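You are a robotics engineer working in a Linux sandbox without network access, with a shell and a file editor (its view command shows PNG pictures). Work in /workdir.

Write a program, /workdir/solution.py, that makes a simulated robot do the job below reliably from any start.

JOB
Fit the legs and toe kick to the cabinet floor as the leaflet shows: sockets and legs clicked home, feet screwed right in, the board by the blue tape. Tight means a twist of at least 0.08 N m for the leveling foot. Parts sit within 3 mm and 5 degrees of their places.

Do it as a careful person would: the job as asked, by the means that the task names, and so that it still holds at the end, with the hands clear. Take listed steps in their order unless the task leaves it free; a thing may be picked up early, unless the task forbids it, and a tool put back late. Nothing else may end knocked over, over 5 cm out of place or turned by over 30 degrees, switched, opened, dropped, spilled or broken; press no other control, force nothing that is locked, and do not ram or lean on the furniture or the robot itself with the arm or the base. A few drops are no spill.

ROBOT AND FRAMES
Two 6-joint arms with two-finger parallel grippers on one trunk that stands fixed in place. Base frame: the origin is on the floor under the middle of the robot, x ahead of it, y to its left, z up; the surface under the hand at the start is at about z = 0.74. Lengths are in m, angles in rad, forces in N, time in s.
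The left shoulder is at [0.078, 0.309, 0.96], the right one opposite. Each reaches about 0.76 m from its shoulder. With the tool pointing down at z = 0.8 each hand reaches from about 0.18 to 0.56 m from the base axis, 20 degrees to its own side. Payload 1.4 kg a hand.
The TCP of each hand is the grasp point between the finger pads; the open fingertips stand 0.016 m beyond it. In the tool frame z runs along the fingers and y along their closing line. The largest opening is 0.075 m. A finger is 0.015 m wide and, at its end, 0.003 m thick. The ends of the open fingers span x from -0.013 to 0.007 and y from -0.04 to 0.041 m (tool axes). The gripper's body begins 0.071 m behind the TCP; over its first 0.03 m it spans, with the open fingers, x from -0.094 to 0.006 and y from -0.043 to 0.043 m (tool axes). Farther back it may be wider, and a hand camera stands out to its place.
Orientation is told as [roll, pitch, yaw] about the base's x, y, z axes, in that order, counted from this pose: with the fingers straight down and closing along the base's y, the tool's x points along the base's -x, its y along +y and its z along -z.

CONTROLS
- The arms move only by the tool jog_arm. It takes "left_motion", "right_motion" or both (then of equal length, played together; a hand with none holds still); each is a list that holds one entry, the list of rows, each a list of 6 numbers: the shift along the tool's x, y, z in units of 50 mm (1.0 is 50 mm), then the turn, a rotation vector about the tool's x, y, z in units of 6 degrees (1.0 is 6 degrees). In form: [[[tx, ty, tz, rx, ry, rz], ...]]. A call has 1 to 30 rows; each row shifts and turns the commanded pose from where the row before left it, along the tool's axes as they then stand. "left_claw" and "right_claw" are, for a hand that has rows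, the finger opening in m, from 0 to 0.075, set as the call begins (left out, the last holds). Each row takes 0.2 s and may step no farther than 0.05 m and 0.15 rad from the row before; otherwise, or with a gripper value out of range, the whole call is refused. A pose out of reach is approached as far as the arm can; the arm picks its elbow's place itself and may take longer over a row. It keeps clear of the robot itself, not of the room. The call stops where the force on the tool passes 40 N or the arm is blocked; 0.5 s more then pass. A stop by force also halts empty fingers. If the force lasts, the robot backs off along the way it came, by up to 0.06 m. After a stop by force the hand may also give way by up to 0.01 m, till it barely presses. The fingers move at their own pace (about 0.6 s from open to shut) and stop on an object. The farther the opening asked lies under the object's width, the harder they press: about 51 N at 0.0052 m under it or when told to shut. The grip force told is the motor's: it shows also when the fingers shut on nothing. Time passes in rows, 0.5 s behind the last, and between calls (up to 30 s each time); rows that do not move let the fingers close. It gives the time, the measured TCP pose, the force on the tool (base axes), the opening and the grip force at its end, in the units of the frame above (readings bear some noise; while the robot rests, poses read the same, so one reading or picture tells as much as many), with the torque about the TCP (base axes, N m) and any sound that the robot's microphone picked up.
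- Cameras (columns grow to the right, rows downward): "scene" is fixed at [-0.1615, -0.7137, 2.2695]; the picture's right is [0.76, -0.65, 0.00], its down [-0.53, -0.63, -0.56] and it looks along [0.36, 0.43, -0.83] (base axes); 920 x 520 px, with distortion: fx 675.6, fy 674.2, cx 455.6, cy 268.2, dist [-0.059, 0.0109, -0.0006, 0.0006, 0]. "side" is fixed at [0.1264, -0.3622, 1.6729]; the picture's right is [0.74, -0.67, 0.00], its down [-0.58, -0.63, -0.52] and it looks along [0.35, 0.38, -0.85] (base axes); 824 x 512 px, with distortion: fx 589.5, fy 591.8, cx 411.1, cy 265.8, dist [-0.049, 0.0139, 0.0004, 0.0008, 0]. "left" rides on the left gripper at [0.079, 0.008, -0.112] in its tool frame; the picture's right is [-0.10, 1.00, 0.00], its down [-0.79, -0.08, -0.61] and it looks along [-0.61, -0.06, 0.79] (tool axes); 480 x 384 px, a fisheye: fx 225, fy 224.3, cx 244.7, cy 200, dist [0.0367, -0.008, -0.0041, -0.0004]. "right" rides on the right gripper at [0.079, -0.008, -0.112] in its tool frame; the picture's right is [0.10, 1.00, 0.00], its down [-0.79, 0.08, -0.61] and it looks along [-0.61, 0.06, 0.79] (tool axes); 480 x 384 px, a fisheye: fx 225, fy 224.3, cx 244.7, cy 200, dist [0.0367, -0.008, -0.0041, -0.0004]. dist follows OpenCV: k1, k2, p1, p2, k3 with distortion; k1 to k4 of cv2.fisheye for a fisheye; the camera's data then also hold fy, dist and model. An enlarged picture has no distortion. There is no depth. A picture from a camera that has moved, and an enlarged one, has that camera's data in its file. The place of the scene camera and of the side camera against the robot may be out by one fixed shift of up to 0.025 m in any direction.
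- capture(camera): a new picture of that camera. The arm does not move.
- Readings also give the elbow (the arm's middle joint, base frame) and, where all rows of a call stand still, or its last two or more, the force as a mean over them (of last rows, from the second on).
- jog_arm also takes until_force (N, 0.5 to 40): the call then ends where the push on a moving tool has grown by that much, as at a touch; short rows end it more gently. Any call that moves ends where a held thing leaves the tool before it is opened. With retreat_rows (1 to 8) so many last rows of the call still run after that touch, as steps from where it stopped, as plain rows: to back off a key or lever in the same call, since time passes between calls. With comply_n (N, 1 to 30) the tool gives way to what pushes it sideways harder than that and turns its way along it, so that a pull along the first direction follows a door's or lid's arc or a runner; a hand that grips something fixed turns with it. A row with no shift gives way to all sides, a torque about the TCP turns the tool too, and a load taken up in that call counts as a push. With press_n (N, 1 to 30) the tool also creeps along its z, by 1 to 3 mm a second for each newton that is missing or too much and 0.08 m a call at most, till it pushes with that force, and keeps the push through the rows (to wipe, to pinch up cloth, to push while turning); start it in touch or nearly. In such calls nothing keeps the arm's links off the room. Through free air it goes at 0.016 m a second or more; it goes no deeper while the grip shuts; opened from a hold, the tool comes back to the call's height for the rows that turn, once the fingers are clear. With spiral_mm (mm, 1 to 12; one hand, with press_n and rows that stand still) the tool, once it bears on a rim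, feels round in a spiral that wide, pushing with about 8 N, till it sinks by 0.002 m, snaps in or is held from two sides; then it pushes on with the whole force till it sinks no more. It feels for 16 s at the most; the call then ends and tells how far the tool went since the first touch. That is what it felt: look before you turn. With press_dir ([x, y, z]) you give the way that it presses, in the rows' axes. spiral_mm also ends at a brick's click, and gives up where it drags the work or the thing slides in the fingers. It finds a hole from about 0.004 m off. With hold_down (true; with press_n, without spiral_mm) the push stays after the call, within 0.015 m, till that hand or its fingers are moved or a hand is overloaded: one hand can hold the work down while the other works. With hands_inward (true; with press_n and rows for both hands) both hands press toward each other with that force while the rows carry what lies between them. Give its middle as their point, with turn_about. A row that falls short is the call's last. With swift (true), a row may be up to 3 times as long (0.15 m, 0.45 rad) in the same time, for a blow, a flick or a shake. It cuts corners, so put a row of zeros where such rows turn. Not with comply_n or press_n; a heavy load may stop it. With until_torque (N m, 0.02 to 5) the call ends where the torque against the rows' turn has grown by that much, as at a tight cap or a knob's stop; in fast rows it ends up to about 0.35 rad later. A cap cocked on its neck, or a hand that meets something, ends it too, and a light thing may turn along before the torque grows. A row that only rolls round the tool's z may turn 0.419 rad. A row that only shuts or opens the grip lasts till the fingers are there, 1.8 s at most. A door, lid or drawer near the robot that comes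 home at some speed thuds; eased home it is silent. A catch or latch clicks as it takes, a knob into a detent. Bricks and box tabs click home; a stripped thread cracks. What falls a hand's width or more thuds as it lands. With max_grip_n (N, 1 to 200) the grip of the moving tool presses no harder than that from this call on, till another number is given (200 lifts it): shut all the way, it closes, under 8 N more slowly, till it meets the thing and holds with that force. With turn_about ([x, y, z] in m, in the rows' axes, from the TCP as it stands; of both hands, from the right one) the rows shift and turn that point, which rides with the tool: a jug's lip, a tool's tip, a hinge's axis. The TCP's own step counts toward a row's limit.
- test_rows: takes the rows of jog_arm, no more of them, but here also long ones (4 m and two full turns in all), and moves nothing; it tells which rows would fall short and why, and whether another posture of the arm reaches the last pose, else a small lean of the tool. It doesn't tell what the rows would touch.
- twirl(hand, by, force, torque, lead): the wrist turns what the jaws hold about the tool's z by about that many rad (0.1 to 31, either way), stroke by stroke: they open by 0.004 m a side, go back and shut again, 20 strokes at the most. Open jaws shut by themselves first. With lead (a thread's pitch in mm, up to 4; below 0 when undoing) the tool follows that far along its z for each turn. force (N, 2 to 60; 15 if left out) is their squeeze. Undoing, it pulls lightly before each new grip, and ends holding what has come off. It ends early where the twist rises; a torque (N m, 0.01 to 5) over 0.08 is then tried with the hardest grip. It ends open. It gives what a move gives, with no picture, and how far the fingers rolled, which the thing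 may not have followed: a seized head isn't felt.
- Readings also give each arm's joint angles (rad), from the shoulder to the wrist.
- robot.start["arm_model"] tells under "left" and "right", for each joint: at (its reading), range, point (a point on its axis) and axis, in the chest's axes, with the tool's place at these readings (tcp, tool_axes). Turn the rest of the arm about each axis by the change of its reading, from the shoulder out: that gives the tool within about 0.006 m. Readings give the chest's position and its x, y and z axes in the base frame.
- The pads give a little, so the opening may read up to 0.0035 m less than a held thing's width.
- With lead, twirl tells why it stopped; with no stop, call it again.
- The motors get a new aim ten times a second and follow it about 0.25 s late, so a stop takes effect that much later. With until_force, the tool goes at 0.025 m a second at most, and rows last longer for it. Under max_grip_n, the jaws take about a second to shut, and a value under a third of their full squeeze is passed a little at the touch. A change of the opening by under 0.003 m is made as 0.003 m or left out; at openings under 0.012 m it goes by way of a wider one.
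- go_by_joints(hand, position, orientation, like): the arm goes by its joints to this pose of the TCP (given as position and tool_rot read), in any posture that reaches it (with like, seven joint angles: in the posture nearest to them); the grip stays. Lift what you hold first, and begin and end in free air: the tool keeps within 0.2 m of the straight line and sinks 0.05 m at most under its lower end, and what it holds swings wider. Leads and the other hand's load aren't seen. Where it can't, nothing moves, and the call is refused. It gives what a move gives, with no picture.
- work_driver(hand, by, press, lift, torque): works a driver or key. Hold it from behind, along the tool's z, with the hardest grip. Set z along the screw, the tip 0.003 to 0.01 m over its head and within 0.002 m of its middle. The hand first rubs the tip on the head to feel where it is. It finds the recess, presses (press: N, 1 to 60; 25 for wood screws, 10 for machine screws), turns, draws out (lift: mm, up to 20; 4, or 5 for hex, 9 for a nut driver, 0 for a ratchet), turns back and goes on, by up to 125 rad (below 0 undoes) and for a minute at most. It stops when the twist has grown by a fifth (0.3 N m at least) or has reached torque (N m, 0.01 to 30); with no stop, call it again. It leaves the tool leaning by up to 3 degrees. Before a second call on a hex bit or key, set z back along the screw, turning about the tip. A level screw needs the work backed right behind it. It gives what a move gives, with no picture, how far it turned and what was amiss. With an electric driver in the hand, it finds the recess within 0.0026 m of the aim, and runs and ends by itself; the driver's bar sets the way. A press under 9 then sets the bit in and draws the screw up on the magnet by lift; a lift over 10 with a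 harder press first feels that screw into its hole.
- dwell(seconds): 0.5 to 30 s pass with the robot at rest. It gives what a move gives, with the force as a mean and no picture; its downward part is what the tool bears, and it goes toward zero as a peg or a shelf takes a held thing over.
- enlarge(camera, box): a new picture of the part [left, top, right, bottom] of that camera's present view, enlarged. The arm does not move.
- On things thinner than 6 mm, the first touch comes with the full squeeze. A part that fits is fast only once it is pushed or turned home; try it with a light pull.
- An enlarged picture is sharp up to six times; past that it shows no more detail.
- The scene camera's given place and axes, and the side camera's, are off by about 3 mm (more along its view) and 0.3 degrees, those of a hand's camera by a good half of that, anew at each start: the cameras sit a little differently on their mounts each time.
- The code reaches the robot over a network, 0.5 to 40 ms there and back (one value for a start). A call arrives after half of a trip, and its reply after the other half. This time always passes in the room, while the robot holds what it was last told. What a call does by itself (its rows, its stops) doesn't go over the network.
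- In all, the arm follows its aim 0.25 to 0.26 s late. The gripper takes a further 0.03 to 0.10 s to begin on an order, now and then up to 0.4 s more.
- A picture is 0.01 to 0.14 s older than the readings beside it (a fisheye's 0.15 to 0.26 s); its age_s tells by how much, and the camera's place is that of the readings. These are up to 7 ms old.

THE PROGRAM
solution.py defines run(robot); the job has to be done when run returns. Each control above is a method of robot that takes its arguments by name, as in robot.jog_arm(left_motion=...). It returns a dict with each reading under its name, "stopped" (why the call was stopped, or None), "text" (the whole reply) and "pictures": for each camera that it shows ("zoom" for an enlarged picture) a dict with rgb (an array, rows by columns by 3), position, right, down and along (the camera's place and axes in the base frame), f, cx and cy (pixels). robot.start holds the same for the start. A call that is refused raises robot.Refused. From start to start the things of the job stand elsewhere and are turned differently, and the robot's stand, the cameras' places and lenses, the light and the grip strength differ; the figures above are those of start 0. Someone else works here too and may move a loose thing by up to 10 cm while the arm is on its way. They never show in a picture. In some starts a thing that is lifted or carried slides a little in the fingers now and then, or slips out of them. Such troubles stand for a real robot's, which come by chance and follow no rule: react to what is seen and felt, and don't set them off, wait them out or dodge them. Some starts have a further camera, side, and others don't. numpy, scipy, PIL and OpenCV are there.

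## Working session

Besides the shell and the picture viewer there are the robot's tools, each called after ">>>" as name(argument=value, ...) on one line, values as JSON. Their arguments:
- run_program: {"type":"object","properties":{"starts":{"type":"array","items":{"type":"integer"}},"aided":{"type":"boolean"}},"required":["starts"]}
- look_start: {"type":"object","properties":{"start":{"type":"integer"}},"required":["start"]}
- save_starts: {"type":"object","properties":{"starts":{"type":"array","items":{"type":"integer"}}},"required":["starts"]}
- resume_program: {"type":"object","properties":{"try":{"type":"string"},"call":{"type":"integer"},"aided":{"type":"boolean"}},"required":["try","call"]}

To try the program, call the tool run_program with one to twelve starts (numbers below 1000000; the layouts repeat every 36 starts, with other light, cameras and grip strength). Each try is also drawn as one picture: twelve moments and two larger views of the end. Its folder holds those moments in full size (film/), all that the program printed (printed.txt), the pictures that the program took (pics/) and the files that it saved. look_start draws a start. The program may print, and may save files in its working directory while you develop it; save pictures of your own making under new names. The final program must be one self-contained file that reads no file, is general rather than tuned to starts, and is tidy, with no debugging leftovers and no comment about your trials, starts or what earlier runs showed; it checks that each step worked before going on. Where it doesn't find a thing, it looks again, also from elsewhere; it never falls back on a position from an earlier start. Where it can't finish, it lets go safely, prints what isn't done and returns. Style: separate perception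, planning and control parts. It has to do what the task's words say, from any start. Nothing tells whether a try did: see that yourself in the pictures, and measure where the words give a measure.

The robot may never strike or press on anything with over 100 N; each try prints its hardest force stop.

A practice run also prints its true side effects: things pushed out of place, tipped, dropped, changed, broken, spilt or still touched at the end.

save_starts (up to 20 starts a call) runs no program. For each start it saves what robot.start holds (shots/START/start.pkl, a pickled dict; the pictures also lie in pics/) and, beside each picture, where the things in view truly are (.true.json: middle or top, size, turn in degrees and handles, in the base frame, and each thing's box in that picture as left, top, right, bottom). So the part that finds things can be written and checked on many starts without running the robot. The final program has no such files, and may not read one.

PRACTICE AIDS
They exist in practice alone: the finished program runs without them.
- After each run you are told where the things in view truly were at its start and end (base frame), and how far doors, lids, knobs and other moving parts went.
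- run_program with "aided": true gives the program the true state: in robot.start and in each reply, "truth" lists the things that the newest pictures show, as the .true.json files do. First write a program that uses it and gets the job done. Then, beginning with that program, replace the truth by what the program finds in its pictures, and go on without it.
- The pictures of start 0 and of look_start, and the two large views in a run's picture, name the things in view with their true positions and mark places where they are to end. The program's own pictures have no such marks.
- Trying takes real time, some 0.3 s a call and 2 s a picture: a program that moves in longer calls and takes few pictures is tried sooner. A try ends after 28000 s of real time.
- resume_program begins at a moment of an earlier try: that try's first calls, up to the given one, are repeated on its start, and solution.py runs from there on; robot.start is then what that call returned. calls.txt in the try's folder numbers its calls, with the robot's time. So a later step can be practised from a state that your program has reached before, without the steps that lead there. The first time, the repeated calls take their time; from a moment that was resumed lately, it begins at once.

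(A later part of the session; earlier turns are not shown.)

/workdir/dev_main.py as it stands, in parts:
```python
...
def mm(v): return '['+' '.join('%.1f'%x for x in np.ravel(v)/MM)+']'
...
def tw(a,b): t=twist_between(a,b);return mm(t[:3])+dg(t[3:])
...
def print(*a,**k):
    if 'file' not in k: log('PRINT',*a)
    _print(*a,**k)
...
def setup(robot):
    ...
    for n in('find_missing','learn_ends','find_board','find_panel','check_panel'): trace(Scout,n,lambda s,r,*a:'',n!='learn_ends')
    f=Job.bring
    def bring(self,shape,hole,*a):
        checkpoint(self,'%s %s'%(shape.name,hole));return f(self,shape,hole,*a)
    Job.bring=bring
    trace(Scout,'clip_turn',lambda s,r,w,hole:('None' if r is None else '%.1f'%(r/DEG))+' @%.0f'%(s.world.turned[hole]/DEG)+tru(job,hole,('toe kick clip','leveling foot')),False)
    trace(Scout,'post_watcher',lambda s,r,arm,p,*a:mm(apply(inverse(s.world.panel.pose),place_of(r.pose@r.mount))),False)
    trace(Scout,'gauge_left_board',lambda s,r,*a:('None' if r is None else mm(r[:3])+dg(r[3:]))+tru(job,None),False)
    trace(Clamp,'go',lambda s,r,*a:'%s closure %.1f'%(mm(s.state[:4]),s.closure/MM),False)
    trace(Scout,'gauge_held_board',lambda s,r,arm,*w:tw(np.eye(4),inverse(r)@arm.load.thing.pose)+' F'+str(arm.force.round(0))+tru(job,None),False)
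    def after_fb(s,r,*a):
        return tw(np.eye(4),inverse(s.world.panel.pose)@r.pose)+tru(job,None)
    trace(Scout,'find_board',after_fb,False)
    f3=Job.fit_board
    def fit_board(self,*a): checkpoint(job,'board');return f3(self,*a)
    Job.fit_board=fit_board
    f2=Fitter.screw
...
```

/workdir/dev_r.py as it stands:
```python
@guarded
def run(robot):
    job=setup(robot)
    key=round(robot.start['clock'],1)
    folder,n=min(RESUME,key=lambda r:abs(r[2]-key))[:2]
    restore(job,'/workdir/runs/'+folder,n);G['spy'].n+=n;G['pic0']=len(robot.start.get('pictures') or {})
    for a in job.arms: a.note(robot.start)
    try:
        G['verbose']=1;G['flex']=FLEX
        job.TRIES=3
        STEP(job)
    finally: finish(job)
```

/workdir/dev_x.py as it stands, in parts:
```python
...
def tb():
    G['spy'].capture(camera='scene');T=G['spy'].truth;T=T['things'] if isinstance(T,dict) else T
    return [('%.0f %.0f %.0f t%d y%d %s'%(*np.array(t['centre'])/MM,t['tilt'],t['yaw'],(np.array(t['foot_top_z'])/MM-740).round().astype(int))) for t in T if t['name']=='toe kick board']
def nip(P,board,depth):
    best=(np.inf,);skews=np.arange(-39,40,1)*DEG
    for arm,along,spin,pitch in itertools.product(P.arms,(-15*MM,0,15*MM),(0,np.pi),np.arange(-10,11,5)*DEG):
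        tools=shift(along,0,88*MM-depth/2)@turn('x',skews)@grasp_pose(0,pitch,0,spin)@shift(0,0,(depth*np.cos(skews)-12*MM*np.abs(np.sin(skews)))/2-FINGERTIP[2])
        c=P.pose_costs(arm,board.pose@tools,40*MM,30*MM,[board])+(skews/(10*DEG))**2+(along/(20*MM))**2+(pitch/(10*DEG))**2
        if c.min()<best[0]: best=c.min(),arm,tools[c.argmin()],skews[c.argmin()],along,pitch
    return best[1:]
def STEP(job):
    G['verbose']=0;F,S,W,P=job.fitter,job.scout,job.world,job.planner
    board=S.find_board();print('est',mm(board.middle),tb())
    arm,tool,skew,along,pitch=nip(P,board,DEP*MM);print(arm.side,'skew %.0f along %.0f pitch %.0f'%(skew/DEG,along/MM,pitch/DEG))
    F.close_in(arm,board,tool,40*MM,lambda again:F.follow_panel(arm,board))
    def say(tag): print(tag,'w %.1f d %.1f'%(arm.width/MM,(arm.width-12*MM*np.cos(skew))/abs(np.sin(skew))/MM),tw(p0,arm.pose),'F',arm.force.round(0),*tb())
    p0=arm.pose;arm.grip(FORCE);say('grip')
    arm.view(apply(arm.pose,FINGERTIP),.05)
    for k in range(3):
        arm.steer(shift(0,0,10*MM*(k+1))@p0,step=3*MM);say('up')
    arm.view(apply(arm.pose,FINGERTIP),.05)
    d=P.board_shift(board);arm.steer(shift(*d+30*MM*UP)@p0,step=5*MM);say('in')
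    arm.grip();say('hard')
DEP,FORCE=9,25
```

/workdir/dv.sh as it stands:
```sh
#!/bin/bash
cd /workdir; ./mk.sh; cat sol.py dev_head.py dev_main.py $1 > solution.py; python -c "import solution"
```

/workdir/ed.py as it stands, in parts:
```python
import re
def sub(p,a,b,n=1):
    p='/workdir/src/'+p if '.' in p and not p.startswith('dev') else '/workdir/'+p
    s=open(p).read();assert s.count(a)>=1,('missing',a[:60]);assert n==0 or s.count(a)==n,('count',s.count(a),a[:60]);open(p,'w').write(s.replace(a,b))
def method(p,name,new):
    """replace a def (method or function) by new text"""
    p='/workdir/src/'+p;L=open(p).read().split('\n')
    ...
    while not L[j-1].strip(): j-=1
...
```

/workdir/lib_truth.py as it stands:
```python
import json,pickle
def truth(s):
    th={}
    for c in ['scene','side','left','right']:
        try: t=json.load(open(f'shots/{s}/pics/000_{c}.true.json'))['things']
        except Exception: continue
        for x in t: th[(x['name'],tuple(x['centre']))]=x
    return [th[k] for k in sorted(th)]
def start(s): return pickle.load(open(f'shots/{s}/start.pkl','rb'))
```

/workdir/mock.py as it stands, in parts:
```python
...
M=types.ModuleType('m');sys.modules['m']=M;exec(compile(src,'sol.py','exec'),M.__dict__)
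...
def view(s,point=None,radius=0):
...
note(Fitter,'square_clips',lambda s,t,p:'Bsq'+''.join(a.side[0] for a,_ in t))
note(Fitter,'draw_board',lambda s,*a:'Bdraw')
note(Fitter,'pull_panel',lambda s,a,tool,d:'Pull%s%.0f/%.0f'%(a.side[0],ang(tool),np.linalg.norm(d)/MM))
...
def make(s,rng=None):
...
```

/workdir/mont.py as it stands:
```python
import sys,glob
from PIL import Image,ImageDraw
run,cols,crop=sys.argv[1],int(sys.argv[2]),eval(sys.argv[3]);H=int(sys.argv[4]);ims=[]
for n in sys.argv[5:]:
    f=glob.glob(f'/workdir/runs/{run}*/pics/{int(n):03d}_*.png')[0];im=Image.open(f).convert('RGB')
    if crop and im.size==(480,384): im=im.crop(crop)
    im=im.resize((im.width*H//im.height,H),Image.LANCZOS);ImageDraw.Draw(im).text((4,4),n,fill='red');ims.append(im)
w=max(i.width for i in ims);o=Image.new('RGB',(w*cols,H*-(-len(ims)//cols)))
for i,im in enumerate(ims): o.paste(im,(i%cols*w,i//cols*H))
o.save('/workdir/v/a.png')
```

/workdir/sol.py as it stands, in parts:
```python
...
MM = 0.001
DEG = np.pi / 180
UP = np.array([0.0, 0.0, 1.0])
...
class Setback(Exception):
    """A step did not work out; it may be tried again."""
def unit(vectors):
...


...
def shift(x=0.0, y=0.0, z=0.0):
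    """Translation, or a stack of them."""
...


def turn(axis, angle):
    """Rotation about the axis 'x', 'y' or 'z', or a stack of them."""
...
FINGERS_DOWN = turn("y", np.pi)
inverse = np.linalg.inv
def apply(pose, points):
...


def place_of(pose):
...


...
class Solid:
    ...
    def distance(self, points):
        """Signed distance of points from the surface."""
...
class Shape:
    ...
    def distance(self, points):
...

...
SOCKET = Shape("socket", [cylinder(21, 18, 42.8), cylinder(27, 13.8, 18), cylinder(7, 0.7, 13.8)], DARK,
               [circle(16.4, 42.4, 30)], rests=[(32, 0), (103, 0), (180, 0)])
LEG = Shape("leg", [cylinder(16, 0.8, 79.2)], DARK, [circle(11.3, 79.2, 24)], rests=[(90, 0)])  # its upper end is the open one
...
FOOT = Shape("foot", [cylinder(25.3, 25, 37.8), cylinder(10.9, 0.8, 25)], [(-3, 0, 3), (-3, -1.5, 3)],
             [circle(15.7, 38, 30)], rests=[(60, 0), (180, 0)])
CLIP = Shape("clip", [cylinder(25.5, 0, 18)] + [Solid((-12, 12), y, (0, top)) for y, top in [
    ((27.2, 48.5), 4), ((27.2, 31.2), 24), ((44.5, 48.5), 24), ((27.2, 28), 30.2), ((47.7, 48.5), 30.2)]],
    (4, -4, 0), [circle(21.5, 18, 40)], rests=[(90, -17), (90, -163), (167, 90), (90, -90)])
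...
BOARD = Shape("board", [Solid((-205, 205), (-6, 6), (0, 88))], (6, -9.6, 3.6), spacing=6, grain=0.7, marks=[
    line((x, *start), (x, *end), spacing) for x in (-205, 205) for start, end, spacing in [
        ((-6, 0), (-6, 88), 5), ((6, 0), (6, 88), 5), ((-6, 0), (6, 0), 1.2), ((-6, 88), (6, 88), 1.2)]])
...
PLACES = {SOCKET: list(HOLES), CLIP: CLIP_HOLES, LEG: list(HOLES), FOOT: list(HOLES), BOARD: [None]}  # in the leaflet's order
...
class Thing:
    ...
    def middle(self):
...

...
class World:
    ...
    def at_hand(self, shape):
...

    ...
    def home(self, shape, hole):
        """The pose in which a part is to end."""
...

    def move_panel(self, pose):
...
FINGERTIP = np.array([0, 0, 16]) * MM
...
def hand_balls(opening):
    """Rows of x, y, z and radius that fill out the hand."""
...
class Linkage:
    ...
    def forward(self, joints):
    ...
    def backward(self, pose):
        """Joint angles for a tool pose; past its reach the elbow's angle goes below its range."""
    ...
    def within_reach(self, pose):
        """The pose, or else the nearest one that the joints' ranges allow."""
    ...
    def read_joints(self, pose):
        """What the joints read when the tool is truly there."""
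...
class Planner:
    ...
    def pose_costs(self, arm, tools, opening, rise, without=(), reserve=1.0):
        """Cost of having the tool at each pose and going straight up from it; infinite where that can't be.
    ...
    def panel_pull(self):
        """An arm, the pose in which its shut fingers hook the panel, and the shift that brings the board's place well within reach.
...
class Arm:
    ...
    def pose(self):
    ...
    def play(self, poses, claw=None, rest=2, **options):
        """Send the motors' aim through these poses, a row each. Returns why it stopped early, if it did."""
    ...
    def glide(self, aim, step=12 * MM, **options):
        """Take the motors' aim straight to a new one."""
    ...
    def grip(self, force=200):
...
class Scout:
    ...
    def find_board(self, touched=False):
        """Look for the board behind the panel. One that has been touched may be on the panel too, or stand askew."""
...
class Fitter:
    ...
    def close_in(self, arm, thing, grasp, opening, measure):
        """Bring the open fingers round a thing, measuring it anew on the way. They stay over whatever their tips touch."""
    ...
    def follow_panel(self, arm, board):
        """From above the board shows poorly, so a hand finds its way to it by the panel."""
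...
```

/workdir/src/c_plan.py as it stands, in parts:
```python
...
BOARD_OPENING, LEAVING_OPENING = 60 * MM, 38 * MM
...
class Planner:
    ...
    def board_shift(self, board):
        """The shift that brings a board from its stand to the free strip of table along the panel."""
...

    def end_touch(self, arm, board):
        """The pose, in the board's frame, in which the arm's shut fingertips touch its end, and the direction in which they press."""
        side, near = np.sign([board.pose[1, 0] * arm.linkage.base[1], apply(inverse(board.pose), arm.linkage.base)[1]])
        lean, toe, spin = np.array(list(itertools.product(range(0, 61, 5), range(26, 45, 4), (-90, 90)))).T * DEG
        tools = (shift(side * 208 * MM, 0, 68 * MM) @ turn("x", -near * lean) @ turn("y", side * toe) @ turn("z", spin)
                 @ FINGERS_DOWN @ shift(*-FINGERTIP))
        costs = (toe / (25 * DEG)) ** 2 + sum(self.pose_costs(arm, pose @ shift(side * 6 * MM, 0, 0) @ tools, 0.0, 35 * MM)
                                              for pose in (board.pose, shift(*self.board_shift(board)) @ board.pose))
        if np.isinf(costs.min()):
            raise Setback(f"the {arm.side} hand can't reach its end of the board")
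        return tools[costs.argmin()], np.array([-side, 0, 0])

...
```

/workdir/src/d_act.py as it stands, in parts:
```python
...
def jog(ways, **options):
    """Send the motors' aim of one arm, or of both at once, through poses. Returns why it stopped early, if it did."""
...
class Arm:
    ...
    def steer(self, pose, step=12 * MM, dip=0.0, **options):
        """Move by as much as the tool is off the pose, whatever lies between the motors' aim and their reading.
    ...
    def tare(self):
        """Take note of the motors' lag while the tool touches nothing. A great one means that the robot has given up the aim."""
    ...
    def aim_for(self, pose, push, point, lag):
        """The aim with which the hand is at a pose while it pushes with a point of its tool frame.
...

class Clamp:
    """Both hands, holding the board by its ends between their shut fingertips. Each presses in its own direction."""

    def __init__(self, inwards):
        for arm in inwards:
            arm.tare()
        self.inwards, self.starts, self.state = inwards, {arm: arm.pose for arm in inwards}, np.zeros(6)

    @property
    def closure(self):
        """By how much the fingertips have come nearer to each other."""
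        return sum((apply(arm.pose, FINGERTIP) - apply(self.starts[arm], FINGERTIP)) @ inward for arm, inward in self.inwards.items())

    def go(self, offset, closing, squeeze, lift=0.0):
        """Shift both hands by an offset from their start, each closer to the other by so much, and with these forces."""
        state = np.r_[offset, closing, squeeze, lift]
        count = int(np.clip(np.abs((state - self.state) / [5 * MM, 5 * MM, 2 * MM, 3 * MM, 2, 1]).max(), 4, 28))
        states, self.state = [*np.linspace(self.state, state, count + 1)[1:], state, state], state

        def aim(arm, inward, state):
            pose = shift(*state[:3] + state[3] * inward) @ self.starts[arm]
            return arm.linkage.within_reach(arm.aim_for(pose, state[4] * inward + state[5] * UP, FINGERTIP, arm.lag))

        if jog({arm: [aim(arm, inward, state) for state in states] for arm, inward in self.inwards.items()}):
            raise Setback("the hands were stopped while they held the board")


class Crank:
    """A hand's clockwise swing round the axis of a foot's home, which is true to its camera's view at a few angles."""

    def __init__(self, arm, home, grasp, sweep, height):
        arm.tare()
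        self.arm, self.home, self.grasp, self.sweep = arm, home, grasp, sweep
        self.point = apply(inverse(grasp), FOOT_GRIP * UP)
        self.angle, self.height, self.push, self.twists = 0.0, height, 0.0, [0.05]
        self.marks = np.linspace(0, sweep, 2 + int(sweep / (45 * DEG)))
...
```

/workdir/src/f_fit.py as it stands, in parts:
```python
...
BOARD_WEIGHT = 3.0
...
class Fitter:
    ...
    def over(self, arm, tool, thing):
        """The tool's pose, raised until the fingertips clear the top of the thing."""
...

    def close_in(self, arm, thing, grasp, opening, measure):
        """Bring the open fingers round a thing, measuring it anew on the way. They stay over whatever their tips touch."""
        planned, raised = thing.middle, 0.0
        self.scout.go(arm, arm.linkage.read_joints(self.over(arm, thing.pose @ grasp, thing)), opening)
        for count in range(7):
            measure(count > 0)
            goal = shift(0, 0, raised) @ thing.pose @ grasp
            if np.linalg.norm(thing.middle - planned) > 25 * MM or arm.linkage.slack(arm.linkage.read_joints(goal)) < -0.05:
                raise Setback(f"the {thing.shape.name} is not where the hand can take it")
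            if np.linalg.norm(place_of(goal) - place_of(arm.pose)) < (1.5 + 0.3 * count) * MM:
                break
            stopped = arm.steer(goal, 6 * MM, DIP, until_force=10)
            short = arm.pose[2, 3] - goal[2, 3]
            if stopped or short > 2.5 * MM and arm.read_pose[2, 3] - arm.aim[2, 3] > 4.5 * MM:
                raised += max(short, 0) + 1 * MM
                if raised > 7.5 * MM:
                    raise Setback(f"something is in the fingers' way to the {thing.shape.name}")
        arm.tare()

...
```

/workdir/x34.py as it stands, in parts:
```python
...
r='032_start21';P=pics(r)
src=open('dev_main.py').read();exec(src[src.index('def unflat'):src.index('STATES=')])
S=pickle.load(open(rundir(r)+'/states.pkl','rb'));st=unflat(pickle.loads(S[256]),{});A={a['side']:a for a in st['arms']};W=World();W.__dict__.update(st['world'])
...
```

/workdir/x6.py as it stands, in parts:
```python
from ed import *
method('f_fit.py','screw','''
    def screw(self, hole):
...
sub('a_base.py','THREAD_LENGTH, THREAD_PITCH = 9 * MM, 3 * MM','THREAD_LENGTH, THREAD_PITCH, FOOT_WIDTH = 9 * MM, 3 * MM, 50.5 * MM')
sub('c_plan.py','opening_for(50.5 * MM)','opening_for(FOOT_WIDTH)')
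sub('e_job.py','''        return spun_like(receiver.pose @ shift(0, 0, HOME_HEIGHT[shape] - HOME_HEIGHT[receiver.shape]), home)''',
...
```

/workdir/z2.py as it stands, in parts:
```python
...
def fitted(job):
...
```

>>> resume_program(try="052_start87", call=231, aided=true)

```text
start 87: the program ran to its end; ended at 384 s after 25 calls; force stops 0; side effects: none; picture: runs/053_start87/film.png
truly, at the start (base frame, m): cabinet floor middle [0.496, 0.189, 0.749], turned -91.0 degrees; toe kick clip middle [0.454, -0.182, 0.755], turned 163.0 degrees; toe kick clip middle [0.458, -0.296, 0.755], turned -93.0 degrees; toe kick board middle [0.668, 0.17, 0.784], turned -90.0 degrees; leg socket middle [0.373, 0.438, 0.763], turned -90.0 degrees; cabinet leg middle [0.369, 0.509, 0.756], turned 4.0 degrees; leveling foot middle [0.364, -0.132, 0.759], turned 102.0 degrees; leg socket middle [0.458, 0.438, 0.763], turned -90.0 degrees; cabinet leg middle [0.497, 0.501, 0.78], turned -112.0 degrees; leveling foot middle [0.457, -0.098, 0.759], turned -90.0 degrees; leg socket middle [0.543, 0.438, 0.763], turned -90.0 degrees; cabinet leg middle [0.648, 0.503, 0.756], turned 170.0 degrees; leveling foot middle [0.571, -0.172, 0.759], turned 90.0 degrees; leg socket middle [0.628, 0.438, 0.763], turned -90.0 degrees; cabinet leg middle [0.566, 0.515, 0.756], turned -76.0 degrees; leveling foot middle [0.646, -0.242, 0.759], turned -113.0 degrees
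truly, at the end (base frame, m): cabinet floor middle [0.468, 0.189, 0.749], turned -91.0 degrees; toe kick clip middle [0.562, 0.342, 0.779], turned -91.0 degrees; toe kick clip middle [0.554, 0.032, 0.779], turned -92.0 degrees; toe kick board middle [0.668, 0.172, 0.784], turned -90.0 degrees; leg socket middle [0.55, 0.342, 0.767], turned -7.0 degrees; cabinet leg middle [0.369, 0.509, 0.756], turned 4.0 degrees; leveling foot middle [0.364, -0.132, 0.759], turned 102.0 degrees; leg socket middle [0.542, 0.033, 0.767], turned -134.0 degrees; cabinet leg middle [0.497, 0.501, 0.78], turned -112.0 degrees; leveling foot middle [0.457, -0.098, 0.759], turned -90.0 degrees; leg socket middle [0.543, 0.438, 0.763], turned -90.0 degrees; cabinet leg middle [0.648, 0.503, 0.756], turned 170.0 degrees; leveling foot middle [0.571, -0.172, 0.759], turned 90.0 degrees; leg socket middle [0.628, 0.438, 0.763], turned -90.0 degrees; cabinet leg middle [0.566, 0.515, 0.756], turned -76.0 degrees; leveling foot middle [0.646, -0.242, 0.759], turned -113.0 degrees
est [670.5 168.7 783.7] ['668 170 784 t0 y-90 [ 0 88]']
left skew 26 along 0 pitch 0
grip w 14.9 d 9.4 [0.6 0.1 -2.6][-0.0 -0.2 0.1] F [ 1. -0.  1.] 668 170 784 t1 y-90 [ 0 88]
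up w 13.0 d 5.1 [-5.8 0.1 3.6][0.3 1.6 0.1] F [-0. -0. -3.] 665 170 787 t6 y-90 [ 0 93]
up w 12.7 d 4.4 [-5.4 0.6 14.3][0.3 1.3 0.2] F [ 2. -1. -3.] 665 171 796 t5 y-90 [  8 104]
up w 0.0 d -24.6 [7.3 -0.8 32.3][-0.4 -2.0 0.2] F [ 0. -1. -0.] 667 172 784 t1 y-90 [ 0 88]
in w 0.0 d -24.6 [-44.4 -0.5 27.9][-0.1 0.2 -0.3] F [ 5. -0. -0.] 668 172 784 t0 y-90 [ 0 88]
hard w 0.0 d -24.6 [-44.4 -0.5 27.9][-0.1 0.1 -0.3] F [ 4. -1. -0.] 668 172 784 t0 y-90 [ 0 88]
t 384 n 256 fitted 12
```

```bash
cd /workdir; cat > c2.py <<'E'
from mock import *
for s in (0,5,10,15,21,8,22,35):
    job=make(s,np.random.default_rng(s));W=job.world;b=W.at_hand(BOARD)[0];P=job.planner
    pull=P.panel_pull()
    if pull: W.move_panel(shift(*pull[2])@W.panel.pose)
    W.loose=[b]
    for sh in (SOCKET,CLIP,LEG,FOOT):
        for h in PLACES[sh]: W.fitted[sh,h]=Thing(sh,W.home(sh,h))
    out=[]
    for arm in job.arms:
        side,near=np.sign([b.pose[1,0]*arm.linkage.base[1],apply(inverse(b.pose),arm.linkage.base)[1]])
        row=[]
        for pitch in (30,40,50,60,70):
            r=[]
            for spin in (0,np.pi):
                sk=np.arange(0,70,2)*DEG
                tl=b.pose@shift(side*200*MM,0,66*MM)@turn('z',side*near*sk)@turn('y',side*pitch*DEG)@turn('z',spin)@FINGERS_DOWN@shift(0,0,-10*MM)
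                c=P.pose_costs(arm,tl,40*MM,30*MM,[b])
                r.append('%2.0f'%(sk[np.isfinite(c)].min()/DEG) if np.isfinite(c).any() else '--')
            row.append('/'.join(r))
        out.append(' '.join(row))
    print('%2d'%s,'b[%.0f %.0f]'%(*place_of(b.pose)[:2]/MM,),'| L',out[0],'| R',out[1],side,near,tl[10,:3,2])
E
python c2.py; python mont.py 2>/dev/null | head -3; ls runs/053_start87/pics | head -30
```

```text
 0 b[667 138] | L --/-- 48/34 36/32 32/30 28/-- | R --/-- --/62 --/30 --/18 --/12 1.0 -1.0 [ 0.321  0.883 -0.342]
 5 b[668 120] | L --/-- 54/-- 40/-- 34/-- 30/-- | R --/-- --/-- --/44 --/28 --/20 1.0 -1.0 [ 0.321  0.883 -0.342]
10 b[668 20] | L --/-- 38/-- 28/22 22/20 18/-- | R --/-- --/56 --/34 --/26 --/20 1.0 -1.0 [ 0.321  0.883 -0.342]
15 b[668 170] | L --/-- 68/-- 50/-- 42/-- 36/-- | R --/-- --/-- --/-- --/34 --/22 1.0 -1.0 [ 0.321  0.883 -0.342]
21 b[668 70] | L --/-- 40/-- 30/26 24/24 22/-- | R --/-- --/42 --/26 --/18 --/14 1.0 -1.0 [ 0.321  0.883 -0.342]
 8 b[618 170] | L 52/32 36/28 30/26 28/26 26/-- | R --/-- --/24 --/12 --/ 4 --/ 0 1.0 -1.0 [ 0.321  0.883 -0.342]
22 b[618 70] | L 54/-- 34/26 28/24 24/24 22/-- | R 12/40 10/18  8/10  6/ 6 --/ 4 1.0 -1.0 [ 0.321  0.883 -0.342]
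35 b[618 70] | L 26/16 20/16 16/16 16/16 16/-- | R --/56 --/24 10/14  8/10 --/ 6 1.0 -1.0 [ 0.321  0.883 -0.342]
268_zoom.json
268_zoom.png
269_left.json
269_left.png
270_right.json
270_right.png
275_left.json
275_left.png
276_scene.json
276_scene.png
278_left.json
278_left.png
280_left.json
280_left.png
282_scene.json
282_scene.png
283_zoom.json
283_zoom.png
285_scene.json
285_scene.png
287_scene.json
287_scene.png
289_scene.json
289_scene.png
290_zoom.json
290_zoom.png
292_scene.json
292_scene.png
294_scene.json
294_scene.png
```

```bash
cd /workdir; python mont.py 053_start87 2 None 520 283 290; ls v; cat mont.py
```

```text
D4.pkl
a.png
a1.png
a2.png
b.png
clip4.png
lf_mont.png
mont.png
o1
o2
obst.png
scene0.png
scene1.png
scene2.png
side0.png
side1.png
side2.png
x24.pkl
x27_0.pkl
x27_1.pkl
import sys,glob
from PIL import Image,ImageDraw
run,cols,crop=sys.argv[1],int(sys.argv[2]),eval(sys.argv[3]);H=int(sys.argv[4]);ims=[]
for n in sys.argv[5:]:
    f=glob.glob(f'/workdir/runs/{run}*/pics/{int(n):03d}_*.png')[0];im=Image.open(f).convert('RGB')
    if crop and im.size==(480,384): im=im.crop(crop)
    im=im.resize((im.width*H//im.height,H),Image.LANCZOS);ImageDraw.Draw(im).text((4,4),n,fill='red');ims.append(im)
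w=max(i.width for i in ims);o=Image.new('RGB',(w*cols,H*-(-len(ims)//cols)))
for i,im in enumerate(ims): o.paste(im,(i%cols*w,i//cols*H))
o.save('/workdir/v/a.png')
```

View /workdir/v/a.png

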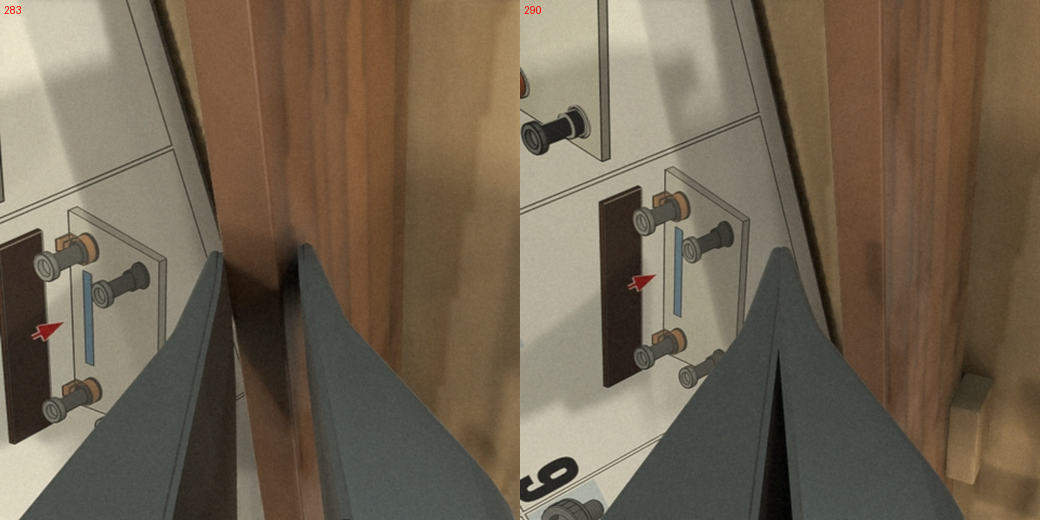

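```bash
cd /workdir; python - <<'E'
s=open('dev_x.py').read()
i=s.index('def STEP')
s=s[:i]+'''def STEP(job):
    G['verbose']=0;F,S,W,P=job.fitter,job.scout,job.world,job.planner
    board=S.find_board();print('est',mm(board.middle),tb())
    arm,tool,skew,along,pitch=nip(P,board,DEP*MM);print(arm.side,'skew %.0f along %.0f pitch %.0f'%(skew/DEG,along/MM,pitch/DEG))
    F.close_in(arm,board,tool,60*MM,lambda again:F.follow_panel(arm,board));L=arm.linkage
    def say(tag): print(tag,'w %.1f'%(arm.width/MM),tw(p0,arm.pose),'F',arm.force.round(0),'g',G['spy'].last.get(arm.side+'_gripper_force'),*tb())
    p0=arm.pose;arm.grip(FORCE);say('grip')
    out=unit(board.pose[:3,1]*np.sign(board.pose[:3,1]@W.panel.pose[:3,1]))
    def to(goal):
        arm.glide(L.forward(L.backward(arm.aim)+L.read_joints(goal)-arm.joints),step=3*MM)
    for up,inn in PATH:
        to(shift(*up*MM*UP-inn*MM*out)@p0);say('%d/%d'%(up,inn))
    arm.grip();say('hard')
DEP,FORCE=20,14
PATH=[(0,0),(0,0),(0,0),(4,0),(8,2),(12,5),(16,10),(20,16),(24,24),(28,32),(32,40)]
'''
s=s.replace("board.pose@tools,40*MM","board.pose@tools,60*MM")
open('dev_x.py','w').write(s)
E
cat > go.sh <<'E'
#!/bin/bash
cd /workdir; cat dev_f.py dev_x.py dev_r.py > dev_y.py; ./dv.sh dev_y.py
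E
chmod +x go.sh; ./go.sh
```

```text
(no output)
```

>>> resume_program(try="052_start87", call=231, aided=true)

```text
start 87: the program ran to its end; ended at 398 s after 41 calls; force stops 0; side effects: none; picture: runs/054_start87/film.png
truly, at the start (base frame, m): cabinet floor middle [0.496, 0.189, 0.749], turned -91.0 degrees; toe kick clip middle [0.454, -0.182, 0.755], turned 163.0 degrees; toe kick clip middle [0.458, -0.296, 0.755], turned -93.0 degrees; toe kick board middle [0.668, 0.17, 0.784], turned -90.0 degrees; leg socket middle [0.373, 0.438, 0.763], turned -90.0 degrees; cabinet leg middle [0.369, 0.509, 0.756], turned 4.0 degrees; leveling foot middle [0.364, -0.132, 0.759], turned 102.0 degrees; leg socket middle [0.458, 0.438, 0.763], turned -90.0 degrees; cabinet leg middle [0.497, 0.501, 0.78], turned -112.0 degrees; leveling foot middle [0.457, -0.098, 0.759], turned -90.0 degrees; leg socket middle [0.543, 0.438, 0.763], turned -90.0 degrees; cabinet leg middle [0.648, 0.503, 0.756], turned 170.0 degrees; leveling foot middle [0.571, -0.172, 0.759], turned 90.0 degrees; leg socket middle [0.628, 0.438, 0.763], turned -90.0 degrees; cabinet leg middle [0.566, 0.515, 0.756], turned -76.0 degrees; leveling foot middle [0.646, -0.242, 0.759], turned -113.0 degrees
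truly, at the end (base frame, m): cabinet floor middle [0.468, 0.189, 0.749], turned -91.0 degrees; toe kick clip middle [0.562, 0.342, 0.779], turned -91.0 degrees; toe kick clip middle [0.554, 0.032, 0.779], turned -92.0 degrees; toe kick board middle [0.668, 0.169, 0.784], turned -90.0 degrees; leg socket middle [0.55, 0.342, 0.767], turned -7.0 degrees; cabinet leg middle [0.369, 0.509, 0.756], turned 4.0 degrees; leveling foot middle [0.364, -0.132, 0.759], turned 102.0 degrees; leg socket middle [0.542, 0.033, 0.767], turned -134.0 degrees; cabinet leg middle [0.497, 0.501, 0.78], turned -112.0 degrees; leveling foot middle [0.457, -0.098, 0.759], turned -90.0 degrees; leg socket middle [0.543, 0.438, 0.763], turned -90.0 degrees; cabinet leg middle [0.648, 0.503, 0.756], turned 170.0 degrees; leveling foot middle [0.571, -0.172, 0.759], turned 90.0 degrees; leg socket middle [0.628, 0.438, 0.763], turned -90.0 degrees; cabinet leg middle [0.566, 0.515, 0.756], turned -76.0 degrees; leveling foot middle [0.646, -0.242, 0.759], turned -113.0 degrees
est [670.7 170.1 783.8] ['668 170 784 t0 y-90 [ 0 88]']
left skew 26 along 0 pitch 0
grip w 17.5 [-0.3 -0.3 0.3][0.0 0.0 -0.1] F [-0.  0.  1.] g 14.4 668 170 784 t0 y-90 [ 0 88]
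0/0 w 17.5 [-0.4 -0.3 0.3][0.0 0.0 -0.1] F [-0.  0.  2.] g 14.6 668 170 784 t0 y-90 [ 0 88]
0/0 w 17.3 [-0.9 0.1 0.0][0.1 0.3 -0.1] F [-1.  0.  3.] g 13.1 668 170 784 t0 y-90 [ 0 88]
0/0 w 17.3 [-0.5 -0.2 -0.0][0.1 0.2 -0.1] F [-1.  1.  4.] g 12.2 668 170 784 t1 y-90 [ 0 88]
4/0 w 17.0 [-1.6 0.5 1.2][0.1 0.7 -0.1] F [-2.  0.  0.] g 9.7 668 170 784 t2 y-90 [ 0 88]
8/2 w 15.9 [-5.9 0.0 2.7][0.0 0.7 0.0] F [-1. -0. -1.] g 13.5 665 170 784 t5 y-90 [ 0 89]
12/5 w 15.4 [-6.2 0.1 6.5][0.1 0.4 0.0] F [ 0. -0. -5.] g 10.8 665 170 786 t5 y-90 [ 0 91]
16/10 w 14.6 [-9.0 -1.0 18.2][-0.0 0.1 -0.4] F [ 7. -2. -4.] g 14.8 663 169 795 t7 y-90 [  0 111]
20/16 w 1.4 [-10.1 -0.4 27.8][-0.5 -2.3 0.2] F [ 5. -1. -0.] g 0.2 667 169 784 t1 y-90 [ 0 88]
24/24 w 0.0 [-23.6 -0.3 22.1][-0.2 0.1 -0.1] F [ 0. -0. -1.] g 42.5 668 169 784 t0 y-90 [ 0 88]
28/32 w 0.0 [-33.2 -0.1 27.9][0.2 0.3 -0.1] F [ 4. -1.  0.] g 43.3 668 169 784 t0 y-90 [ 0 88]
32/40 w 0.0 [-39.8 0.6 31.2][-0.1 0.1 0.1] F [ 5. -1. -0.] g 42.6 668 169 784 t0 y-90 [ 0 88]
hard w 0.0 [-39.9 0.6 31.1][-0.1 0.1 0.1] F [ 4. -1. -0.] g 42.8 668 169 784 t0 y-90 [ 0 88]
t 398 n 272 fitted 12
```

```bash
cd /workdir; cp -r src src_bak13; python - <<'E'
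from ed import *
method('c_plan.py','end_touch','''
    def end_pinch(self, arm, board):
        """The pose, in the board's frame, in which the arm's fingers pinch its end; and the direction from there to its middle.

        The fingers come from the side with their pads upright, so that the pinch can't tilt the board, however skewed it is.
        """
        side, near = np.sign([board.pose[1, 0] * arm.linkage.base[1], apply(inverse(board.pose), arm.linkage.base)[1]])
        skew, pitch, spin = np.array(list(itertools.product(range(0, 51, 2), range(40, 73, 4), (0, 180)))).T * DEG
        overlap = 12 * MM  # of the far pad beyond the end's far edge
        tools = (shift(side * 205 * MM, -near * 6 * MM, 66 * MM) @ turn("z", side * near * skew)
                 @ shift(-side * overlap, near * (6 * MM + overlap * np.sin(skew) / 2) / np.cos(skew), 0)
                 @ turn("y", side * pitch) @ turn("z", spin) @ FINGERS_DOWN @ shift(*-FINGERTIP))
        costs = (skew / (15 * DEG)) ** 2 + sum(self.pose_costs(arm, pose @ tools, BOARD_OPENING, 30 * MM, [board])
                                               for pose in (board.pose, shift(*self.board_shift(board)) @ board.pose))
        if np.isinf(costs.min()):
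            raise Setback(f"the {arm.side} hand can't reach its end of the board")
        print(arm.side, skew[costs.argmin()] / DEG, pitch[costs.argmin()] / DEG, spin[costs.argmin()] / DEG)
        return tools[costs.argmin()], np.array([-side, 0, 0])
''')
method('f_fit.py','draw_board','''
    def draw_board(self, board, say=lambda *a: None):
        """Lift the board out of its stand by both ends, and stand it on the table nearer to the panel."""
        pinches = {arm: self.planner.end_pinch(arm, board) for arm in self.scout.arms}
        for arm, (pinch, _) in pinches.items():
            self.close_in(arm, board, pinch, BOARD_OPENING, lambda again: self.follow_panel(arm, board), alone=False)
        clamp = Clamp({arm: board.pose[:3, :3] @ way for arm, (_, way) in pinches.items()})
        here, rise, draw = np.zeros(3), 28 * MM * UP, self.planner.board_shift(board)
        try:
            clamp.go(here, 0, left_claw=0.0, right_claw=0.0, max_grip_n=GRIP)
            for offset, lift in ((here, 0), (rise / 2, BOARD_WEIGHT / 2), (rise, BOARD_WEIGHT / 2), (rise + draw, BOARD_WEIGHT / 2), (draw - 2 * MM * UP, -0.5)):
                clamp.go(offset, SQUEEZE, lift)
                say(clamp)
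                if min(arm.width for arm in pinches) < 9 * MM:
                    raise Setback("the fingers slid off the board's ends")
            board.pose = shift(*draw) @ board.pose
        finally:
            clamp.go(clamp.state[:3], 0)
            clamp.go(clamp.state[:3], 0, left_claw=BOARD_OPENING, right_claw=BOARD_OPENING)
            for arm in pinches:
                arm.steer(self.over(arm, arm.pose, board), step=8 * MM)
''')
sub('f_fit.py','def close_in(self, arm, thing, grasp, opening, measure):','def close_in(self, arm, thing, grasp, opening, measure, alone=True):')
sub('f_fit.py','thing.pose @ grasp, thing)), opening)','thing.pose @ grasp, thing)), opening, alone)')
s=open('src/d_act.py').read()
i=s.index('class Clamp:');j=s.index('class Crank:')
s=s[:i]+'''class Clamp:
    """Both hands, holding the board by its ends. Each presses toward the other in its own direction."""

    def __init__(self, inwards):
        for arm in inwards:
            arm.tare()
        self.inwards, self.starts, self.state = inwards, {arm: arm.pose for arm in inwards}, np.zeros(5)

    def go(self, offset, squeeze, lift=0.0, **options):
        """Shift both hands by an offset from their start, and press with these forces."""
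        state = np.r_[offset, squeeze, lift]
        count = int(np.clip(np.abs((state - self.state) / [5 * MM, 5 * MM, 2 * MM, 2, 1]).max(), 4, 28))
        states, self.state = [*np.linspace(self.state, state, count + 1)[1:], state, state], state

        def aim(arm, inward, state):
            pose = shift(*state[:3]) @ self.starts[arm]
            return arm.linkage.within_reach(arm.aim_for(pose, state[3] * inward + state[4] * UP, FINGERTIP, arm.lag))

        if jog({arm: [aim(arm, inward, state) for state in states] for arm, inward in self.inwards.items()}, **options):
            raise Setback("the hands were stopped while they held the board")


'''+s[j:]
open('src/d_act.py','w').write(s)
sub('dev_main.py',"'%s closure %.1f'%(mm(s.state[:4]),s.closure/MM)","'%s %s'%(mm(s.state[:3]),[(mm(place_of(a.pose)-place_of(s.starts[a])),round(a.width/MM,1)) for a in s.inwards])")
s=open('dev_x.py').read()
i=s.index('def nip')
s=s[:i]+'''def STEP(job):
    G['verbose']=0;F,S,W,P=job.fitter,job.scout,job.world,job.planner
    board=S.find_board();print('est',mm(board.middle),tb())
    def say(c):
        print(mm(c.state[:3]),*['%s w%.1f'%(mm(place_of(a.pose)-place_of(c.starts[a])),a.width/MM) for a in job.arms],*tb())
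        if c.state[2]==0: [a.view(apply(a.pose,FINGERTIP),.05) for a in job.arms]
    F.draw_board(board,say);print(tb())
GRIP,SQUEEZE=25,3
'''
open('dev_x.py','w').write(s)
E
./go.sh; cat > c3.py <<'E'
from mock import *
M.print=print
for s in (0,5,10,15,21,8,22,35):
    job=make(s,np.random.default_rng(s));W=job.world;b=W.at_hand(BOARD)[0];P=job.planner
    pull=P.panel_pull()
    if pull: W.move_panel(shift(*pull[2])@W.panel.pose)
    W.loose=[b]
    for sh in (SOCKET,CLIP,LEG,FOOT):
        for h in PLACES[sh]: W.fitted[sh,h]=Thing(sh,W.home(sh,h))
    for a in job.arms:
        try:
            t,w=P.end_pinch(a,b)
            for op in (.06,.024): B=hand_balls(op);print('   gap %.1f'%((BOARD.distance(apply(t,B[:,:3]))-B[:,3]).min()/MM),end='')
            print(s)
        except Setback as e: print(s,e)
E
python c3.py
```

```text
left 34.0 40.0 180.0
   gap 13.4   gap -1.50
right 22.0 59.99999999999999 180.0
   gap 19.1   gap 2.40
left 36.0 59.99999999999999 0.0
   gap 13.9   gap -0.75
right 28.0 64.0 180.0
   gap 17.2   gap 1.35
left 28.0 56.0 0.0
   gap 16.9   gap 1.010
right 28.0 59.99999999999999 180.0
   gap 17.0   gap 1.210
15 the left hand can't reach its end of the board
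right 26.0 68.0 180.0
   gap 18.1   gap 1.915
left 26.0 44.0 180.0
   gap 16.9   gap 0.721
right 24.0 56.0 180.0
   gap 18.3   gap 1.921
left 29.999999999999996 40.0 180.0
   gap 15.2   gap -0.48
right 16.0 52.0 180.0
   gap 20.7   gap 3.48
left 26.0 40.0 180.0
   gap 16.8   gap 0.622
right 12.0 40.0 0.0
   gap 21.4   gap 3.822
left 18.0 40.0 180.0
   gap 19.6   gap 2.535
right 20.0 48.0 180.0
   gap 19.4   gap 2.535
```

```bash
cd /workdir; cat > c2.py <<'E'
from mock import *
for s,seed in itertools.product((15,5),range(4)):
    job=make(s,np.random.default_rng(seed));W=job.world;b=W.at_hand(BOARD)[0];P=job.planner
    pull=P.panel_pull()
    if pull: W.move_panel(shift(*pull[2])@W.panel.pose)
    W.loose=[b]
    for sh in (SOCKET,CLIP,LEG,FOOT):
        for h in PLACES[sh]: W.fitted[sh,h]=Thing(sh,W.home(sh,h))
    out=[]
    for arm in job.arms[:1]:
        side,near=np.sign([b.pose[1,0]*arm.linkage.base[1],apply(inverse(b.pose),arm.linkage.base)[1]])
        for lean in (0,5,10):
          row=[]
          for pitch in (30,40,50,60,70):
            r=[]
            for spin in (0,np.pi):
                sk=np.arange(0,80,2)*DEG
                tl=b.pose@shift(side*205*MM,-near*6*MM,66*MM)@turn('x',-near*lean*DEG)@turn('z',side*near*sk)@shift(-side*.012,near*(.006+.006*np.sin(sk))/np.cos(sk),0)@turn('y',side*pitch*DEG)@turn('z',spin)@FINGERS_DOWN@shift(*-FINGERTIP)
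                c=P.pose_costs(arm,tl,60*MM,28*MM,[b],.5)+P.pose_costs(arm,shift(-.03,0,0)@tl,60*MM,28*MM,[b],.5)
                r.append('%2.0f'%(sk[np.isfinite(c)].min()/DEG) if np.isfinite(c).any() else '--')
            row.append('/'.join(r))
          out.append(' '.join(row))
    print('%2d'%s,*['| '+o for o in out])
E
python c2.py
```

```text
15 | --/-- 50/38 40/34 34/34 32/-- | 58/36 40/34 34/32 30/-- 28/-- | 40/30 30/30 28/30 26/-- --/--
15 | --/-- 70/-- 50/-- 42/-- 36/-- | --/-- 54/-- 42/-- 38/-- --/-- | 64/-- 44/38 36/36 32/-- --/--
15 | --/-- --/-- --/-- --/-- --/-- | --/-- --/-- --/-- --/-- --/-- | --/-- --/-- --/-- --/-- --/--
15 | --/-- 64/-- 46/-- 38/-- 32/-- | --/-- 50/36 38/34 32/-- --/-- | 56/34 38/32 32/30 28/-- --/--
 5 | --/-- 44/32 34/30 30/28 26/-- | 50/30 34/28 28/26 24/-- 24/-- | 32/24 24/24 22/24 22/-- --/--
 5 | --/-- 64/-- 46/-- 36/-- 32/-- | --/-- 50/-- 38/-- 32/-- 28/-- | 58/34 38/32 32/30 28/-- --/--
 5 | --/-- --/-- 72/-- 52/-- 44/-- | --/-- --/-- 58/-- 46/-- --/-- | --/-- 70/-- 48/-- 40/-- --/--
 5 | --/-- 58/-- 40/-- 32/-- 28/-- | --/-- 44/32 34/28 28/-- 24/-- | 52/30 34/26 26/26 24/-- --/--
```

```bash
cd /workdir; python - <<'E'
from ed import *
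method('c_plan.py','end_pinch','''
    def end_holds(self, board):
        """Two arms, each with its pose in the board's frame: one pinches an end of the board and the other presses on the other end.

        The pinch comes from the side with upright pads, so that it can't tilt the board, however skewed it is. The shut
        fingers that press lie right across their end.
        """
        pinches, touches, overlap = [], [], 12 * MM
        for arm in self.arms:
            side, near = np.sign([board.pose[1, 0] * arm.linkage.base[1], apply(inverse(board.pose), arm.linkage.base)[1]])
            edge = shift(side * 205 * MM, -near * 6 * MM, 66 * MM)

            def cheapest(tools, opening, costs):
                costs = costs + sum(self.pose_costs(arm, pose @ tools, opening, 28 * MM, [board], reserve=0.7)
                                    for pose in (board.pose, shift(*self.board_shift(board)) @ board.pose))
                return costs.min(), (arm, tools[costs.argmin()])

            skew, pitch, spin = np.array(list(itertools.product(range(0, 41, 2), range(44, 73, 4), (0, 180)))).T * DEG
            middle = shift(-side * overlap, near * (6 * MM + overlap * np.sin(skew) / 2) / np.cos(skew), 0)
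            tools = edge @ turn("z", side * near * skew) @ middle @ turn("y", side * pitch) @ turn("z", spin) @ FINGERS_DOWN
            pinches.append(cheapest(tools @ shift(*-FINGERTIP), BOARD_OPENING, (skew / (12 * DEG)) ** 2))
            lean, toe = np.array(list(itertools.product(range(30, 66, 5), (4, 8, 12)))).T * DEG
            tools = edge @ turn("x", -near * lean) @ turn("y", side * toe) @ turn("z", (1 - side) * np.pi / 2) @ FINGERS_DOWN
            touches.append(cheapest(tools @ shift(-7 * MM, 0, -4 * MM), 0.0, (toe / (8 * DEG)) ** 2))
        (first, pinch), (second, touch) = min(zip(pinches, touches[::-1]), key=lambda pair: pair[0][0] + pair[1][0])
        if np.isinf(first + second):
            raise Setback("the hands can't reach the board's ends")
        return pinch, touch
''')
method('f_fit.py','draw_board','''
    def draw_board(self, board, say=lambda *a: None):
        """Lift the board out of its stand by both ends, and stand it on the table nearer to the panel."""
        (pincher, pinch), (presser, touch) = self.planner.end_holds(board)
        way = np.sign(pinch[0, 3])
        self.close_in(presser, board, shift(-way * 9 * MM) @ touch, 0.0, lambda again: self.follow_panel(presser, board))
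        self.close_in(pincher, board, pinch, BOARD_OPENING, lambda again: self.follow_panel(pincher, board), alone=False)
        pincher.grip(GRIP)
        presser.steer(shift(*way * 9 * MM * board.pose[:3, 0]) @ presser.pose, step=3 * MM)
        clamp = Clamp({presser: way * board.pose[:3, 0], pincher: -way * board.pose[:3, 0]})
        here, rise, draw = np.zeros(3), 28 * MM * UP, self.planner.board_shift(board)
        try:
            for offset, lift in ((here, 0), (rise / 2, BOARD_WEIGHT / 2), (rise, BOARD_WEIGHT / 2), (rise + draw, BOARD_WEIGHT / 2), (draw - 2 * MM * UP, -0.5)):
                clamp.go(offset, SQUEEZE, lift)
                say(clamp)
                if pincher.width < 9 * MM:
                    raise Setback("the fingers slid off the board's end")
            board.pose = shift(*draw) @ board.pose
        finally:
            clamp.go(clamp.state[:3], 0)
            presser.steer(shift(*-way * 12 * MM * board.pose[:3, 0]) @ presser.pose, step=4 * MM)
            pincher.play([], claw=BOARD_OPENING, rest=4)
            for arm in (presser, pincher):
                arm.steer(self.over(arm, arm.pose, board), step=8 * MM)
''')
E
sed -i 's/GRIP,SQUEEZE=25,3/GRIP,SQUEEZE=25,10/' dev_x.py; ./go.sh; cat > c3.py <<'E'
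from mock import *
M.print=print
for s,seed in itertools.product((0,5,10,15,21,8,22,35),range(4)):
    job=make(s,np.random.default_rng(seed));W=job.world;b=W.at_hand(BOARD)[0];P=job.planner
    pull=P.panel_pull()
    if pull: W.move_panel(shift(*pull[2])@W.panel.pose)
    W.loose=[b]
    for sh in (SOCKET,CLIP,LEG,FOOT):
        for h in PLACES[sh]: W.fitted[sh,h]=Thing(sh,W.home(sh,h))
    try:
        (a,t),(a2,t2)=P.end_holds(b);B=hand_balls(0)
        print(s,a.side,'skew %.0f pitch %.0f'%(np.arcsin(abs(t[0,1]))/DEG,np.arccos(-t[2,2])/DEG),'| lean %.0f toe %.0f'%(np.arcsin(t2[1,2])/DEG,np.arcsin(t2[0,2])/DEG),'x',t2[:3,0].round(1),'gap %.1f'%((BOARD.distance(apply(t2,B[:,:3]))-B[:,3]).min()/MM))
    except Setback as e: print(s,e)
E
python c3.py
```

```text
0 right skew 22 pitch 60 | lean 30 toe 4 x [ 1.  -0.   0.1] gap -0.1
0 right skew 20 pitch 68 | lean 35 toe 4 x [ 1.  -0.   0.1] gap -0.1
0 right skew 18 pitch 64 | lean 45 toe 4 x [ 1. -0.  0.] gap -0.1
0 right skew 20 pitch 64 | lean 35 toe 4 x [ 1.  -0.   0.1] gap -0.1
5 right skew 18 pitch 64 | lean 30 toe 4 x [ 1.  -0.   0.1] gap -0.1
5 right skew 20 pitch 68 | lean 35 toe 4 x [ 1.  -0.   0.1] gap -0.1
5 right skew 18 pitch 64 | lean 45 toe 4 x [ 1. -0.  0.] gap -0.1
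5 right skew 20 pitch 64 | lean 35 toe 4 x [ 1.  -0.   0.1] gap -0.1
10 left skew 22 pitch 48 | lean 30 toe -4 x [-1.  -0.   0.1] gap -0.1
10 right skew 24 pitch 64 | lean 35 toe 4 x [ 1.  -0.   0.1] gap -0.1
10 right skew 22 pitch 60 | lean 45 toe 4 x [ 1. -0.  0.] gap -0.1
10 right skew 24 pitch 60 | lean 35 toe 4 x [ 1.  -0.   0.1] gap -0.1
15 right skew 20 pitch 64 | lean 30 toe 4 x [ 1.  -0.   0.1] gap -0.1
15 right skew 22 pitch 68 | lean 40 toe 4 x [ 1.  -0.   0.1] gap -0.1
15 right skew 20 pitch 64 | lean 50 toe 4 x [ 1.  -0.1  0. ] gap -0.1
15 right skew 18 pitch 68 | lean 35 toe 4 x [ 1.  -0.   0.1] gap -0.1
21 right skew 22 pitch 60 | lean 30 toe 4 x [ 1.  -0.   0.1] gap -0.1
21 right skew 22 pitch 64 | lean 35 toe 4 x [ 1.  -0.   0.1] gap -0.1
21 right skew 20 pitch 60 | lean 45 toe 4 x [ 1. -0.  0.] gap -0.1
21 right skew 22 pitch 60 | lean 35 toe 4 x [ 1.  -0.   0.1] gap -0.1
8 right skew 14 pitch 52 | lean 30 toe 4 x [ 1.  -0.   0.1] gap -0.1
8 right skew 16 pitch 56 | lean 30 toe 4 x [ 1.  -0.   0.1] gap -0.1
8 right skew 14 pitch 52 | lean 35 toe 4 x [ 1.  -0.   0.1] gap -0.1
8 right skew 16 pitch 52 | lean 30 toe 4 x [ 1.  -0.   0.1] gap -0.1
22 right skew 10 pitch 44 | lean 30 toe 4 x [ 1.  -0.   0.1] gap -0.1
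22 right skew 12 pitch 44 | lean 30 toe 4 x [ 1.  -0.   0.1] gap -0.1
22 right skew 10 pitch 44 | lean 30 toe 4 x [ 1.  -0.   0.1] gap -0.1
22 right skew 12 pitch 44 | lean 30 toe 4 x [ 1.  -0.   0.1] gap -0.1
35 right skew 10 pitch 44 | lean 30 toe 4 x [ 1.  -0.   0.1] gap -0.1
35 right skew 12 pitch 44 | lean 30 toe 4 x [ 1.  -0.   0.1] gap -0.1
35 right skew 10 pitch 44 | lean 30 toe 4 x [ 1.  -0.   0.1] gap -0.1
35 right skew 12 pitch 44 | lean 30 toe 4 x [ 1.  -0.   0.1] gap -0.1
```

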